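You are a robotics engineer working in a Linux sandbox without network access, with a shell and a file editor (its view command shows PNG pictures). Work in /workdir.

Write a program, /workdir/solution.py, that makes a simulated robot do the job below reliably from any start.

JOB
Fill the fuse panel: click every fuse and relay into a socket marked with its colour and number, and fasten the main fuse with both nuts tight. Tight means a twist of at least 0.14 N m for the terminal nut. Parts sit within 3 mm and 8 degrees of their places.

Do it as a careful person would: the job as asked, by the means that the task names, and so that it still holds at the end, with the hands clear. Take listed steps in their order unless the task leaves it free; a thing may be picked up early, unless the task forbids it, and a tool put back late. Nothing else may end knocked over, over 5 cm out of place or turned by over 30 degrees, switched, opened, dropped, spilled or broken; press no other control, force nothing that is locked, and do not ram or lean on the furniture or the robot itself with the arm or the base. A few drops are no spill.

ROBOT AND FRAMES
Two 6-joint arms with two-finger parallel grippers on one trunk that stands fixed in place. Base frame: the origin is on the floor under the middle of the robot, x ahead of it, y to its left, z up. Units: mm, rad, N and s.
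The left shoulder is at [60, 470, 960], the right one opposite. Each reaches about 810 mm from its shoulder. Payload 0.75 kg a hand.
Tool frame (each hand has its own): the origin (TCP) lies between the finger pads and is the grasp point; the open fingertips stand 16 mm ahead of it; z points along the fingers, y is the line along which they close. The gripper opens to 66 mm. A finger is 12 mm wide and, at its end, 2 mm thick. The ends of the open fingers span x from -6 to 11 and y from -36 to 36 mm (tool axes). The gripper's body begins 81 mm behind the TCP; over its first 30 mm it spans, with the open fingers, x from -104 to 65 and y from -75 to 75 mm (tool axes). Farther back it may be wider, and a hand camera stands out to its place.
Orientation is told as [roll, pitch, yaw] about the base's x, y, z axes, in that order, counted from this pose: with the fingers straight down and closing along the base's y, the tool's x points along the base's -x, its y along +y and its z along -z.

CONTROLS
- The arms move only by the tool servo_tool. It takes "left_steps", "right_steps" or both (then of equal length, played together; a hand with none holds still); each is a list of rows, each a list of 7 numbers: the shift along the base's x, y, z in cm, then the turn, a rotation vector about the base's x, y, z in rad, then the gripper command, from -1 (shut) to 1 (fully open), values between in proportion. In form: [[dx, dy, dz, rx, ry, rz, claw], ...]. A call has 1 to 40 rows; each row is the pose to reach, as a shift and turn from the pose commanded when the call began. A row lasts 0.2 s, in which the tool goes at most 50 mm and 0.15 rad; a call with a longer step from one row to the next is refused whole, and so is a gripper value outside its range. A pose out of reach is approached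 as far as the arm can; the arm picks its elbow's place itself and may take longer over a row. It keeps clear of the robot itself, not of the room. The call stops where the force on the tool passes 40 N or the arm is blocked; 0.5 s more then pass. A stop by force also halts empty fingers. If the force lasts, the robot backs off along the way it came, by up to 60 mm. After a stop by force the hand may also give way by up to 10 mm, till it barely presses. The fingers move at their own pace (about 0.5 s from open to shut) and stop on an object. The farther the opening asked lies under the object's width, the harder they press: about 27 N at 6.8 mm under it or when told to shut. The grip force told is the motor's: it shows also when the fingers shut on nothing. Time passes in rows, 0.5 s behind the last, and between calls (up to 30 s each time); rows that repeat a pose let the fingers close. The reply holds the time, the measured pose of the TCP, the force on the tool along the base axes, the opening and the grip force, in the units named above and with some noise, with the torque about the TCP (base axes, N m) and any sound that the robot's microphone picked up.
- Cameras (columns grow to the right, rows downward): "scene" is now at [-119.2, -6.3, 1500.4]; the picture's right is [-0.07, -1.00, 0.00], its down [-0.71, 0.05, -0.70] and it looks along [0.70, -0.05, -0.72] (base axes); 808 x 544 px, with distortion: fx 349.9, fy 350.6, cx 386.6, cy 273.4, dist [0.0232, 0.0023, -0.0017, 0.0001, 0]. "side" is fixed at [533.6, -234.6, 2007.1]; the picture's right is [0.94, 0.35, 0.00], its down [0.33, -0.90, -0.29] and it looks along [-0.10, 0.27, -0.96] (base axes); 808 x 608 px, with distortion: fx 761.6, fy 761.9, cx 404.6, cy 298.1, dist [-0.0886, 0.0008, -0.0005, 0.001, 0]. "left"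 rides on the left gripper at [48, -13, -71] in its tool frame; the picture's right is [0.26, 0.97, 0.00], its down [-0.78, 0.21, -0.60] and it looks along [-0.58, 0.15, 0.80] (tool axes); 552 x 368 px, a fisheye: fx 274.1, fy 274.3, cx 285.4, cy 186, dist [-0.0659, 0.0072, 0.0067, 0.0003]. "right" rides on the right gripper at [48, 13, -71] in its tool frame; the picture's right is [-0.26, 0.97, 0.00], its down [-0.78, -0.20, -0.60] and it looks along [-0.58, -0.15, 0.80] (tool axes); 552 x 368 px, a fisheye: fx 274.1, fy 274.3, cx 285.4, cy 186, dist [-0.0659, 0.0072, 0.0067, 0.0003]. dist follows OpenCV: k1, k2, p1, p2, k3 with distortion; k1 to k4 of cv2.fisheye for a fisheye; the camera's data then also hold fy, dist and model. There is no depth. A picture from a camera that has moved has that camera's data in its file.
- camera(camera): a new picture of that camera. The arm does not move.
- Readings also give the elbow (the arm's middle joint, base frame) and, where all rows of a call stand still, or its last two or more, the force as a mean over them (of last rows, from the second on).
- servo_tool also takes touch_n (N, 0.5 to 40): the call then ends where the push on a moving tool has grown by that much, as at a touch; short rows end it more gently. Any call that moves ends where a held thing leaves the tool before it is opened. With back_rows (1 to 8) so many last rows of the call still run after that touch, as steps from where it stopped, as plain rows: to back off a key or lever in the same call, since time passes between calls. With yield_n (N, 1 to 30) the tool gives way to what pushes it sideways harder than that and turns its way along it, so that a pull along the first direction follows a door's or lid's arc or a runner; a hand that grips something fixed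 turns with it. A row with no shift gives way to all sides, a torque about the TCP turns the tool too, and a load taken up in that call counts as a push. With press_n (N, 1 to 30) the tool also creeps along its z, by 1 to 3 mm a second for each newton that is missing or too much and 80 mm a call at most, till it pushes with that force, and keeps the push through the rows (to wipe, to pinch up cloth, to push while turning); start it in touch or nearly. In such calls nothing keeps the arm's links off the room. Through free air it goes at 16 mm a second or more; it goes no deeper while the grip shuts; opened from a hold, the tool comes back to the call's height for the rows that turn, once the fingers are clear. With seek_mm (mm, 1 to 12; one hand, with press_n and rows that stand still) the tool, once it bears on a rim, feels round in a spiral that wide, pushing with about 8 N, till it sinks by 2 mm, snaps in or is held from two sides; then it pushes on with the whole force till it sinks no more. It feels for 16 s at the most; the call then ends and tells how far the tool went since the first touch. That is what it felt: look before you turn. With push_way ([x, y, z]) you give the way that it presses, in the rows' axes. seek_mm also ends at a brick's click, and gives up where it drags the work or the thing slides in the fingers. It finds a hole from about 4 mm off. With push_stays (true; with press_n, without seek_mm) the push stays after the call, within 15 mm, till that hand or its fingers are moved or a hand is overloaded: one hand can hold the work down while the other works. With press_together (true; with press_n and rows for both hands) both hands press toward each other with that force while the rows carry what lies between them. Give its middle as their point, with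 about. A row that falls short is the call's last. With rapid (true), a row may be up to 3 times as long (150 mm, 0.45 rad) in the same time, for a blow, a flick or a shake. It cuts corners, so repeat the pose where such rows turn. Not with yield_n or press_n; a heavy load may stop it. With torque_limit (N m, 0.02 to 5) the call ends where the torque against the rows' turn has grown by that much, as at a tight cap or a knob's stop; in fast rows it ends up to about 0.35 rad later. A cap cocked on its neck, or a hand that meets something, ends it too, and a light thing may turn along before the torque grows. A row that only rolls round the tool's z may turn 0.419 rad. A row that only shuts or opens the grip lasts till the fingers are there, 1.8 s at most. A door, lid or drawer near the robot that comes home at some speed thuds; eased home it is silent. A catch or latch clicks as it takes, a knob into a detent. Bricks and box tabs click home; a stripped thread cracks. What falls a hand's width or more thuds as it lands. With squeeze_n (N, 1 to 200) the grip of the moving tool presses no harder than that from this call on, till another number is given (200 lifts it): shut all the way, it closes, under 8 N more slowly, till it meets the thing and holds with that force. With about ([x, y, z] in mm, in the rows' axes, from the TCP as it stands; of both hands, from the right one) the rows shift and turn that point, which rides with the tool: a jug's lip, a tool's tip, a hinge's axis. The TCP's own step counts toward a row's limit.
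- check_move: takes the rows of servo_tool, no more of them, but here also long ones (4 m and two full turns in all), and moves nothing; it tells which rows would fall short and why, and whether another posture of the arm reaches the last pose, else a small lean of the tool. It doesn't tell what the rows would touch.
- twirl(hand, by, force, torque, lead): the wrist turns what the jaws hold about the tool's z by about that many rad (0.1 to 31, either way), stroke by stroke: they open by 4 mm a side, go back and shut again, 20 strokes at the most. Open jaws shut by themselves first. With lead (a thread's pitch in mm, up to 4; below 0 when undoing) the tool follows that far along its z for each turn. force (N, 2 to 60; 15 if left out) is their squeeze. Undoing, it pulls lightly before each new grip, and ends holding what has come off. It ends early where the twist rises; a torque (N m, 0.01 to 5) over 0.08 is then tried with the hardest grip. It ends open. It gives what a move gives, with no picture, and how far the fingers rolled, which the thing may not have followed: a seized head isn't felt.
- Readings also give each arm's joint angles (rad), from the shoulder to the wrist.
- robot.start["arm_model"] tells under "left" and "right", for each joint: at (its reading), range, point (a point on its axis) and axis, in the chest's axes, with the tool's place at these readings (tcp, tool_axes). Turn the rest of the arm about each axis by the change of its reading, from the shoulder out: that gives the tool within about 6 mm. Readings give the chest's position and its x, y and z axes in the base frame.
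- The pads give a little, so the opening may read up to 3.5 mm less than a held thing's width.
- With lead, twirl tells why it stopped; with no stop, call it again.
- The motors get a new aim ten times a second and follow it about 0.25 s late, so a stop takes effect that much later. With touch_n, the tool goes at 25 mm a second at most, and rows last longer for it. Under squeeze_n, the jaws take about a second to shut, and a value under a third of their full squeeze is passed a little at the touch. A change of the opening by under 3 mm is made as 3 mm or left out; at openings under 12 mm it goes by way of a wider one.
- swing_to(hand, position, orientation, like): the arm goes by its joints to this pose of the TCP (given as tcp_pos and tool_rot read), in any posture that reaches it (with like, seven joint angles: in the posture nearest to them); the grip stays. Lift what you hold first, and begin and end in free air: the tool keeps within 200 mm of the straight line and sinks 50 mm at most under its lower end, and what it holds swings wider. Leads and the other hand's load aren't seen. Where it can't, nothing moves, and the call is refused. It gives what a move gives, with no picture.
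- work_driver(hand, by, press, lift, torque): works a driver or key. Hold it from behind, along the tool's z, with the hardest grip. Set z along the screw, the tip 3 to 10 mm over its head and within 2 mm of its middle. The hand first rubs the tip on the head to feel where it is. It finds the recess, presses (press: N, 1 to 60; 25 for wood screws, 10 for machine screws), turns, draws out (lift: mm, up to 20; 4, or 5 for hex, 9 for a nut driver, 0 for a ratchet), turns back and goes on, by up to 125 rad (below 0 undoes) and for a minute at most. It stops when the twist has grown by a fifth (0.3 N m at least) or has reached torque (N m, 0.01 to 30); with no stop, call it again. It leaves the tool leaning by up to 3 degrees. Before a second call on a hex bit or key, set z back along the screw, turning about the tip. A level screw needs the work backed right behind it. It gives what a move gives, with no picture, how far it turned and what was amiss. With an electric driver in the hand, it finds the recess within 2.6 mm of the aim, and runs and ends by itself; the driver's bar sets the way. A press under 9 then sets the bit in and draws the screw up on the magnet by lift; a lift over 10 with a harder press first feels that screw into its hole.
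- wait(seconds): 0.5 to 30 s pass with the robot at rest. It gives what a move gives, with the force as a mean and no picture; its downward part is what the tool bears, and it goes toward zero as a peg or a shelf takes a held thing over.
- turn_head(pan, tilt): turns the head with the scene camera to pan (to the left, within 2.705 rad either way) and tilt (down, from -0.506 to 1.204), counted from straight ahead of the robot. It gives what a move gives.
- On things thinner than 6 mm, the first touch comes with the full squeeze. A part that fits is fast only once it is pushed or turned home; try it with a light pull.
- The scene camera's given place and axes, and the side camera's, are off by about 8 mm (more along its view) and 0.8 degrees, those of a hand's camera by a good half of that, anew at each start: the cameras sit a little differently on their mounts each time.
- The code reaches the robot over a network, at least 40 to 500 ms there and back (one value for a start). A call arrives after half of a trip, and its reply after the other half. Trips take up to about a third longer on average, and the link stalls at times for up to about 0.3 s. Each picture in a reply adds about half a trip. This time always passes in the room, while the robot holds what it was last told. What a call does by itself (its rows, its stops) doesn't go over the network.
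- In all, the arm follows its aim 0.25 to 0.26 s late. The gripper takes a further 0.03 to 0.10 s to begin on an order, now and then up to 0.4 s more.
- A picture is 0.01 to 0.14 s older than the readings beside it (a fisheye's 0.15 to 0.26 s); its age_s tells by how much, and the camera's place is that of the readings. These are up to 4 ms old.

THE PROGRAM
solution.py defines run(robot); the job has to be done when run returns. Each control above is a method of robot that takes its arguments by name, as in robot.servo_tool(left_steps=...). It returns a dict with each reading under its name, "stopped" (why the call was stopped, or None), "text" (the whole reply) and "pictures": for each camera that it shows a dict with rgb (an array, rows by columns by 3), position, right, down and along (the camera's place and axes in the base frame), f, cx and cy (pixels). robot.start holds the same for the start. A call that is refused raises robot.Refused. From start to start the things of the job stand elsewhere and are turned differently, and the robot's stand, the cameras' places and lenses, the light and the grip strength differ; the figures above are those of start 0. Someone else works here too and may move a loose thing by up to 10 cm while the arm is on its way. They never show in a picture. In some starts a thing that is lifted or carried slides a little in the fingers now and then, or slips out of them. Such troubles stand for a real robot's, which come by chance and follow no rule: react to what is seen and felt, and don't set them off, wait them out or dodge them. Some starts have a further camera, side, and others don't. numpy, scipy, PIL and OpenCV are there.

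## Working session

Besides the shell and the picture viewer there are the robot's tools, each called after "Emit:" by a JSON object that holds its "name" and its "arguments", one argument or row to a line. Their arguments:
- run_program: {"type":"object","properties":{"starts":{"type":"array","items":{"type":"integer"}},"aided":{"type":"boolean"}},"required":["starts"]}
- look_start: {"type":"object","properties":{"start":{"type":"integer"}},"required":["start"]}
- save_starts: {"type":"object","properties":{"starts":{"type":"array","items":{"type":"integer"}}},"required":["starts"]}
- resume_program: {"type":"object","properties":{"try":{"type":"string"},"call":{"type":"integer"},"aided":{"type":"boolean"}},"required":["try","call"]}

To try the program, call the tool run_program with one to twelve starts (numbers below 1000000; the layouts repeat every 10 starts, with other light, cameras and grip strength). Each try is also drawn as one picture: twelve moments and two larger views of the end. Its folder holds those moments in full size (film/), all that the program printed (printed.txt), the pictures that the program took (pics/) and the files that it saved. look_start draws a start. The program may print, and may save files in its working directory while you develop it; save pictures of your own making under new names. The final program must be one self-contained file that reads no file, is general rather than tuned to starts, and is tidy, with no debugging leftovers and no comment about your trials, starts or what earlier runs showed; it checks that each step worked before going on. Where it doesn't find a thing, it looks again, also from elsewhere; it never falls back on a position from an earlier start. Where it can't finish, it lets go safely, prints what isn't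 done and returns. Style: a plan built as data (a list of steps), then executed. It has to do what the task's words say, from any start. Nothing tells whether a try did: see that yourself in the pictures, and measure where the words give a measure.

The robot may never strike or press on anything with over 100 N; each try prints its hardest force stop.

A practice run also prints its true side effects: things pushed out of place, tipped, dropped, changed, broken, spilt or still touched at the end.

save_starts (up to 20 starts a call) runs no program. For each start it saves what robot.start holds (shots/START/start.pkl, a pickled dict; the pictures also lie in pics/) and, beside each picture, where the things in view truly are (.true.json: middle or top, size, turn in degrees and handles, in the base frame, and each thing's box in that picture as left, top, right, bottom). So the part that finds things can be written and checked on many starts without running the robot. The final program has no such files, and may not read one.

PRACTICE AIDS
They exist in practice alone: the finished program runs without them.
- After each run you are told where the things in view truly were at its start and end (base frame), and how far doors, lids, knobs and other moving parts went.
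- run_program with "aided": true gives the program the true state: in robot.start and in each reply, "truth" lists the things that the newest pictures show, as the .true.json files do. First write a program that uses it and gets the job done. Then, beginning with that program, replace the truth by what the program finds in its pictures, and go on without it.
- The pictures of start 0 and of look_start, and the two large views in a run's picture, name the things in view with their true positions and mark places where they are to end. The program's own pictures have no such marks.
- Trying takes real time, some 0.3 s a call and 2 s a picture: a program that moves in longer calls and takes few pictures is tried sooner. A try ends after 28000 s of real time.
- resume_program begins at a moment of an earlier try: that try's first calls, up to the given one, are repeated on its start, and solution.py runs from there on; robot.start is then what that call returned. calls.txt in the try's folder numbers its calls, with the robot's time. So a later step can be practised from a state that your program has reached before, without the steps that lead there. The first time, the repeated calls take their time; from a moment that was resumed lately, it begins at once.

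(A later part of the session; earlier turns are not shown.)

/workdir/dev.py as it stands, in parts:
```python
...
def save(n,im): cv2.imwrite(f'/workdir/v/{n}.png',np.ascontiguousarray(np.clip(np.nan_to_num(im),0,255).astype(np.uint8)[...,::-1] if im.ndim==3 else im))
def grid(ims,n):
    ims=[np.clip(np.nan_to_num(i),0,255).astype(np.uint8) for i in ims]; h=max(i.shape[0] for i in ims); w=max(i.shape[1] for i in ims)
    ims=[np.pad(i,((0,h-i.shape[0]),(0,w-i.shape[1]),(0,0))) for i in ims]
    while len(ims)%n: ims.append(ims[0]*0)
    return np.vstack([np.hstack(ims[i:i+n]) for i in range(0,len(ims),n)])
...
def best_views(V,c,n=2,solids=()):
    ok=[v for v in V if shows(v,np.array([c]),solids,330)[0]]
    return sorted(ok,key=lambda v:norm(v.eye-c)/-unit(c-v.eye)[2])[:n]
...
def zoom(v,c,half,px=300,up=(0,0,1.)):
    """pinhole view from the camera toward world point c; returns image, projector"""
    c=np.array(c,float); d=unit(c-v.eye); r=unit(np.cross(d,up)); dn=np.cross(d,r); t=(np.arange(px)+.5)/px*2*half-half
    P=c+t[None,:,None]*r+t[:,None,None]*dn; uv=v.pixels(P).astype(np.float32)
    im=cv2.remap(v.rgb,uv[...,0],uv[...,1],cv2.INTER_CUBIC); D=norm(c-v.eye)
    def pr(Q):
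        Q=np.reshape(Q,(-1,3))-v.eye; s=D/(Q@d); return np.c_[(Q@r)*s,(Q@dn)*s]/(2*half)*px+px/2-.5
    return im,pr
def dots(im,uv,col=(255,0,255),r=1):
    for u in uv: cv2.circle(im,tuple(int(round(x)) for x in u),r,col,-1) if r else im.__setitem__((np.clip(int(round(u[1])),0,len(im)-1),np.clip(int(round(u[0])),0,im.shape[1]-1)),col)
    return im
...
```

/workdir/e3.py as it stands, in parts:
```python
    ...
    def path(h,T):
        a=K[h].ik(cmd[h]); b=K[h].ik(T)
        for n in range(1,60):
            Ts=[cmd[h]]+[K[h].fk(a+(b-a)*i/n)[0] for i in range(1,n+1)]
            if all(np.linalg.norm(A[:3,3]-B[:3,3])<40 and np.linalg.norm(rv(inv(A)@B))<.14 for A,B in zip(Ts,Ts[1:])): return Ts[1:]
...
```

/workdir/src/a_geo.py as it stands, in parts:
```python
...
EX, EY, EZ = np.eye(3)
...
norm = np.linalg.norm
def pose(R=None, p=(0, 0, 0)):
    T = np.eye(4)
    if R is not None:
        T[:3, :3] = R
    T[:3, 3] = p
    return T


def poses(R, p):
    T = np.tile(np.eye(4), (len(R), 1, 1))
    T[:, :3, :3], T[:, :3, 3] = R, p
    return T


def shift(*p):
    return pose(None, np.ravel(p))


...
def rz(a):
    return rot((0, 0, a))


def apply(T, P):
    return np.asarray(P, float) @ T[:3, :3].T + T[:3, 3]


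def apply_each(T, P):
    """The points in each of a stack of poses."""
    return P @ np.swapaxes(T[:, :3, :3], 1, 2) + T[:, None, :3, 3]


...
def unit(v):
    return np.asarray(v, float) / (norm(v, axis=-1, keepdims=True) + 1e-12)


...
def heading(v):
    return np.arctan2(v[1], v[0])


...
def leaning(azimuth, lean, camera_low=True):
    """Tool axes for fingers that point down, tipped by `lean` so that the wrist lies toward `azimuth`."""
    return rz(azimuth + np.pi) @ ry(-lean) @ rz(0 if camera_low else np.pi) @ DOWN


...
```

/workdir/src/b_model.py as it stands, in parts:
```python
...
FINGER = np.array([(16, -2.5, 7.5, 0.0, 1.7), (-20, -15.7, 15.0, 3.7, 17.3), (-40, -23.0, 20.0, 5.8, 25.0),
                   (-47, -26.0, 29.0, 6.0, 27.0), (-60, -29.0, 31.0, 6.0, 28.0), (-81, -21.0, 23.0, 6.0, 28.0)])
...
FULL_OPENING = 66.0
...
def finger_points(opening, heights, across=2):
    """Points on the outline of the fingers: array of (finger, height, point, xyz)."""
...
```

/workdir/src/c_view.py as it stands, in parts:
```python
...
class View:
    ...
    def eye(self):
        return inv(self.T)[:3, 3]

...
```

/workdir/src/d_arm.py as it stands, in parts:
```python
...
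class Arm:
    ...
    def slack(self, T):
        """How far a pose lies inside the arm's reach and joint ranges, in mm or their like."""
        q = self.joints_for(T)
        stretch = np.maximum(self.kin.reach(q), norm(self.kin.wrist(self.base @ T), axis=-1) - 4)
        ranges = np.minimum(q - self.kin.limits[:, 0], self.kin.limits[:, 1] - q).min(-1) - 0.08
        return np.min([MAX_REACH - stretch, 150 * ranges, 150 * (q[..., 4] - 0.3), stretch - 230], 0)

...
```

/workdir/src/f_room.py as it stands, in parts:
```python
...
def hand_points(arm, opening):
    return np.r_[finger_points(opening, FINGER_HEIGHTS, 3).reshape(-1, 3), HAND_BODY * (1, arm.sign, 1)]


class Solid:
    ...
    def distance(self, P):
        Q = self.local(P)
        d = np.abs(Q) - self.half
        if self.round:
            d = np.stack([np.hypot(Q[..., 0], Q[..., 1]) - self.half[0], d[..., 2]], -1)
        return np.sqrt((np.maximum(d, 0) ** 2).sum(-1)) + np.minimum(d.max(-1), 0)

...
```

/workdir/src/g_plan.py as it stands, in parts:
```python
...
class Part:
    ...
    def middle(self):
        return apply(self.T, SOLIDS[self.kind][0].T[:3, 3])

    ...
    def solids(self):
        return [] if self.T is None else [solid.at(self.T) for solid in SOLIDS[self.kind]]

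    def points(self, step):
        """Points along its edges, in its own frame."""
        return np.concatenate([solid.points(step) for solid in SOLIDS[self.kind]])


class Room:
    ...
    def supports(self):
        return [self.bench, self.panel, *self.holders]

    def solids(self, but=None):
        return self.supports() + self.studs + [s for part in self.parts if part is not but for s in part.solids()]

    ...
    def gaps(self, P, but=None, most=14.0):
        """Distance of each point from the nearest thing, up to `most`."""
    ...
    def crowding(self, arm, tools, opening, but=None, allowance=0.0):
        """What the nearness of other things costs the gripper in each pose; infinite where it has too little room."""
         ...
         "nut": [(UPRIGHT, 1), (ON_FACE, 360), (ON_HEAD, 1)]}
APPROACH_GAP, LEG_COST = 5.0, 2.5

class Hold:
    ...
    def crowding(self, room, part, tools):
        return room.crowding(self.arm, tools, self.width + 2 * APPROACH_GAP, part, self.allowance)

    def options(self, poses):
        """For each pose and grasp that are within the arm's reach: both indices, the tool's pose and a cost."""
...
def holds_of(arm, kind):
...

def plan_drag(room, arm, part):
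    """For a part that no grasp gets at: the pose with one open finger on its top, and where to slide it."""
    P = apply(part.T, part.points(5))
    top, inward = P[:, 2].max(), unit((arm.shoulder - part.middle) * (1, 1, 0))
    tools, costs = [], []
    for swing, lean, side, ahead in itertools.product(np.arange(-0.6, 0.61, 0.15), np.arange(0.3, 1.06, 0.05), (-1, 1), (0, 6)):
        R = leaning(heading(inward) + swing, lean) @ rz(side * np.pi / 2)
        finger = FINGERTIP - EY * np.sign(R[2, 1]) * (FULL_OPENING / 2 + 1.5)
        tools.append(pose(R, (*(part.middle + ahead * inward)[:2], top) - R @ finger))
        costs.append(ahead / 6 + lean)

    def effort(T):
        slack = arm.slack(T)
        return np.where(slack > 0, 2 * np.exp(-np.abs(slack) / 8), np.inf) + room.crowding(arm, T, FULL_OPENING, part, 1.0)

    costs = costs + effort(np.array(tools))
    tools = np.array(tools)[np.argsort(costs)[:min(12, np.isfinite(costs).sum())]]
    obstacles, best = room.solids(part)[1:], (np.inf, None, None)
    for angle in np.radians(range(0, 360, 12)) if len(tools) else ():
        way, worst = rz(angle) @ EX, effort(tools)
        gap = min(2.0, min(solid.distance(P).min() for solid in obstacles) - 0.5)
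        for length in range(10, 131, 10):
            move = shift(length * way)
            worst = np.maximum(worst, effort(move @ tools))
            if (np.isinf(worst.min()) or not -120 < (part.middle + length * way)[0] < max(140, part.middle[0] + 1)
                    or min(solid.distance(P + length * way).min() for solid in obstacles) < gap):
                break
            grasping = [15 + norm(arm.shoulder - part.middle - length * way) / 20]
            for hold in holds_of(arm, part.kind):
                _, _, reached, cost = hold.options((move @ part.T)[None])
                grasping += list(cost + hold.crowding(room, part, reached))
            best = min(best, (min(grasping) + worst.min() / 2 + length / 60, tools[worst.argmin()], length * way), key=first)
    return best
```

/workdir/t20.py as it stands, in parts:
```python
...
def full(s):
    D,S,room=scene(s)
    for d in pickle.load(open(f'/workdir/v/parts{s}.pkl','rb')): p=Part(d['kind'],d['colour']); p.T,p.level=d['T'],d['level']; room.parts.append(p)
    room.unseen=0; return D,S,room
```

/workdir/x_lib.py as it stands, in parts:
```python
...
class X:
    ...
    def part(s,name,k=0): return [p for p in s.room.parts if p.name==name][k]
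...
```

View /workdir/v/a.png

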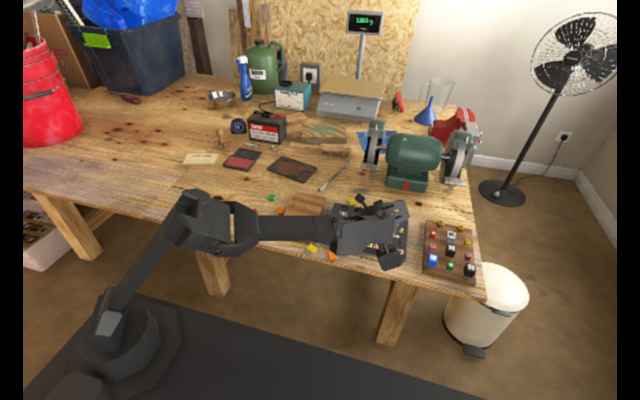

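```bash
cd /workdir && cat > t30.py <<'E'
from t20 import *
D,S,room=full(3); a=D['arms']['left']; a.local=np.eye(4)
p=[p for p in room.parts if p.name=='yellow blade' and p.middle[0]>100][0]; inward=unit((a.shoulder-p.middle)*(1,1,0))
up=np.sign(p.T[2,1])
for c in[(0,4.5,11),(10,4.5,4),(-10,4.5,4),(0,4.5,4),(8,1,-8),(-8,1,-8)]:
 C=apply(p.T,np.array(c)*(1,up,1))
 for op in(66,0):
  pts=hand_points(a,op); res=[]
  for sw,lean,roll in itertools.product(np.arange(-.7,.1,.07),np.arange(.6,1.1,.03),np.arange(0,6.28,np.pi/8)):
    R=leaning(heading(inward)+sw,lean)@rz(roll); tips=finger_points(op,np.array([16.]))[:,0].reshape(-1,3); f=tips[(tips@R[2]).argmin()]
    res.append((pose(R,C-R@f),sw,lean,roll))
  T=np.array([r[0] for r in res]); sl=a.slack(T); T=T[sl>-25]; res=[r for r,x in zip(res,sl) if x>-25]; sl=sl[sl>-25]; g=room.gaps(apply_each(T,pts),p,20)-np.interp(-pts[:,2],(-16,-5,70),(0,2,7)); g=g.min(1); o=[]
  for need in(0,-2):
    k=np.where(g>need,sl,-99).argmax(); o+=[sl[k].round(1),np.round(res[k][1:],2)]
  print(c,C.round(),op,*o)
E
python t30.py 2>/dev/null; python - <<'E'
import sys; sys.path.insert(0,'/workdir')
from t20 import *
D,S,room=full(3); c=np.array([95,105,-10.]); vs=best_views(S,c,3)
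ims=[]
for v in vs:
    im,pr=zoom(v,c,60,450); dots(im,pr(room.panel.points(3)),r=0); ims.append(im)
save('a',grid(ims,3))
E
```

```text
(0, 4.5, 11) [126.  71. -20.] 66 -7.4 [-0.28  0.78  5.89] -1.1 [-0.21  0.81  5.89]
(0, 4.5, 11) [126.  71. -20.] 0 -15.5 [-0.35  0.75  1.18] -4.1 [-0.28  0.78  1.18]
(10, 4.5, 4) [131.  83. -20.] 66 2.4 [0.07 0.78 0.  ] 6.0 [0.07 0.81 0.  ]
(10, 4.5, 4) [131.  83. -20.] 0 -3.8 [-0.21  0.75  1.18] 3.6 [-0.21  0.84  0.  ]
(-10, 4.5, 4) [114.  72. -20.] 66 -6.7 [-0.14  0.72  5.89] 9.2 [-0.28  0.81  5.89]
(-10, 4.5, 4) [114.  72. -20.] 0 -5.1 [-0.07  0.69  5.89] 0.1 [-0.07  0.72  5.89]
(0, 4.5, 4) [122.  77. -20.] 66 0.2 [-0.21  0.78  5.89] 5.2 [-0.21  0.81  5.89]
(0, 4.5, 4) [122.  77. -20.] 0 -7.0 [-0.14  0.69  2.75] 0.7 [-0.28  0.81  5.5 ]
(8, 1, -8) [122.  92. -24.] 66 4.8 [-0.42  0.87  5.5 ] 10.8 [-0.35  0.9   5.5 ]
(8, 1, -8) [122.  92. -24.] 0 1.2 [-0.14  0.72  5.89] 7.5 [-0.07  0.75  5.5 ]
(-8, 1, -8) [109.  83. -24.] 66 -16.5 [-0.7   0.84  5.5 ] 0.7 [-0.56  0.84  5.5 ]
(-8, 1, -8) [109.  83. -24.] 0 -21.6 [-0.7   0.81  1.18] -9.6 [-0.21  0.63  5.89]
```

View /workdir/v/a.png

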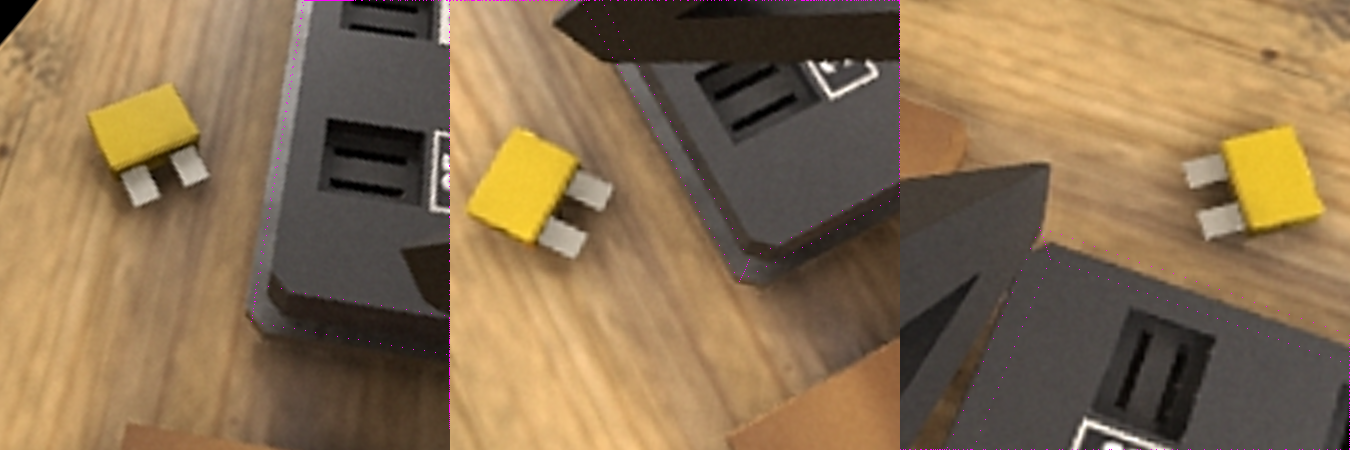

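```bash
cd /workdir && python - <<'E'
s=open('src/g_plan.py').read()
a=s.index('def plan_drag')
s=s[:a]+'''def plan_drag(room, arm, part):
    """For a part that no grasp gets at: a cost, the pose with one open finger on its top, and where to slide it."""
    P, body = apply(part.T, part.points(5)), part.solids()[0]
    spots = apply(body.T, list(itertools.product(*[(0, 4 - h, h - 4) for h in body.half])))
    spots = np.c_[spots[np.abs(spots[:, 2] - part.middle[2]) < 0.4, :2], np.full(27, body.points(99)[:, 2].max())[:9]]
    R = np.array([leaning(heading(arm.shoulder - part.middle) + swing, lean) @ rz(roll) for swing in np.arange(-0.4, 0.5, 0.1)
                  for lean in np.arange(0.3, 1, 0.04) for roll in np.arange(0, 6.2, np.pi / 8)])
    corners = finger_points(FULL_OPENING, FINGER[:1, 0]).reshape(-1, 3) @ np.swapaxes(R, 1, 2)
    lowest = corners[np.arange(len(R)), corners[..., 2].argmin(1)]
    tools = np.concatenate([poses(R, spot - lowest) for spot in spots])
    costs = np.repeat(norm((spots - part.middle)[:, :2], axis=1) / 8, len(R)) + tools[:, 2, 2]

    def effort(T):
        slack = arm.slack(T)
        cost = np.where(slack > 0, 2 * np.exp(-np.abs(slack) / 8), np.inf)
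        cost[slack > 0] += room.crowding(arm, T[slack > 0], FULL_OPENING, part, 1.0)
        return cost

    total = costs + effort(tools)
    handy = np.argsort(total)[:min(20, np.isfinite(total).sum())]
    tools, costs, obstacles, best = tools[handy], costs[handy], room.solids(part)[1:], (np.inf, None, None)
    gap = min(2.0, min(solid.distance(P).min() for solid in obstacles) - 0.5)
    for angle in np.radians(range(0, 360, 12)) if len(tools) else ():
        way, worst = rz(angle) @ EX, effort(tools)
        for length in range(10, 131, 10):
            move, end = shift(length * way), part.middle + length * way
            worst = np.maximum(worst, effort(move @ tools))
            if (np.isinf(worst.min()) or not -120 < end[0] < max(140, part.middle[0] + 1)
                    or min(solid.distance(P + length * way).min() for solid in obstacles) < gap):
                break
            grasping = [HOPELESS + norm(arm.shoulder - end) / 20]
            for hold in holds_of(arm, part.kind):
                _, _, reached, cost = hold.options((move @ part.T)[None])
                grasping += list(cost + hold.crowding(room, part, reached))
            k = (worst + costs).argmin()
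            best = min(best, (min(grasping) + (worst + costs)[k] / 2 + length / 60, tools[k], length * way), key=first)
    return best


'''
s=s.replace('''    spots = apply(body.T, list(itertools.product(*[(0, 4 - h, h - 4) for h in body.half])))
    spots = np.c_[spots[np.abs(spots[:, 2] - part.middle[2]) < 0.4, :2], np.full(27, body.points(99)[:, 2].max())[:9]]
''','''    up = np.abs(body.T[2, :3]).argmax()
    spots = apply(body.T, list(itertools.product(*[(h * np.sign(body.T[2, k]),) if k == up else (0, 4 - h, h - 4)
                                                   for k, h in enumerate(body.half)])))
''')
s=s.replace("APPROACH_GAP, LEG_COST = 5.0, 2.5","APPROACH_GAP, LEG_COST, HOPELESS = 5.0, 2.5, 20.0")
s=s.replace("return self.supports() + self.studs + [s for part in self.parts if part is not but for s in part.solids()]","return self.supports() + self.studs + [s for part in self.parts if part is not but for s in part.solids()]")
open('src/g_plan.py','w').write(s)
E
(timeout 550 python t27.py 0 8 2>/tmp/e1 > /tmp/o1 & timeout 550 python t27.py 3 2>/tmp/e2 >/tmp/o2; wait); cat /tmp/o1 /tmp/o2; tail -4 /tmp/e1 /tmp/e2;  python - <<'E'
import sys; sys.path.insert(0,'/workdir')
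from t20 import *
D,S,room=full(3); ims=[]
for c in([84,124,-15.],[-84,124,-15.]):
  for v in best_views(S,np.array(c)*(1.1,1.1,1),2):
    im,pr=zoom(v,c,30,350); dots(im,pr(room.panel.points(2)),r=1); ims.append(im)
save('a',grid(ims,4))
E
```

```text
0 33 s; 5:inf NONE; drag [145.  39. -25.] 54.7 [-25.  43.   0.] lean40 sl12 2s; inf NONE; drag [120.  82. -25.] 53.4 [-10.  -2.   0.] lean26 sl21 3s; inf NONE; drag [110.  80. -25.] 53.5 [-5. -9.  0.] lean24 sl21 2s; inf NONE; 1:inf NONE; drag [113. 116. -25.] 1.3 [20. 35.  0.] lean29 sl35 2s; 10 L29 20h 21h @11,229 > L29 39h 51l; 16:11 R34 35h 36h
8 18 s; 5:inf NONE; drag [125. 241. -24.] 0.8 [ 13. -15.   0.] lean17 sl52 2s; 10 L29 23l 24l @-6,80 > L29 45h 45l
3 14 s; 1:inf NONE; drag [126.  71. -25.] 7.7 [-6. 60.  0.] lean47 sl1 1s; 16 L29 36h 36h @-46,229 > L29 45l 45h; 15:15 R22 15h 15h @-108,-105 > L34 45l 45l; m:12 L25 24h 24h @-108,-15 > R25 42h 42htail: option used in invalid context -- 4
```

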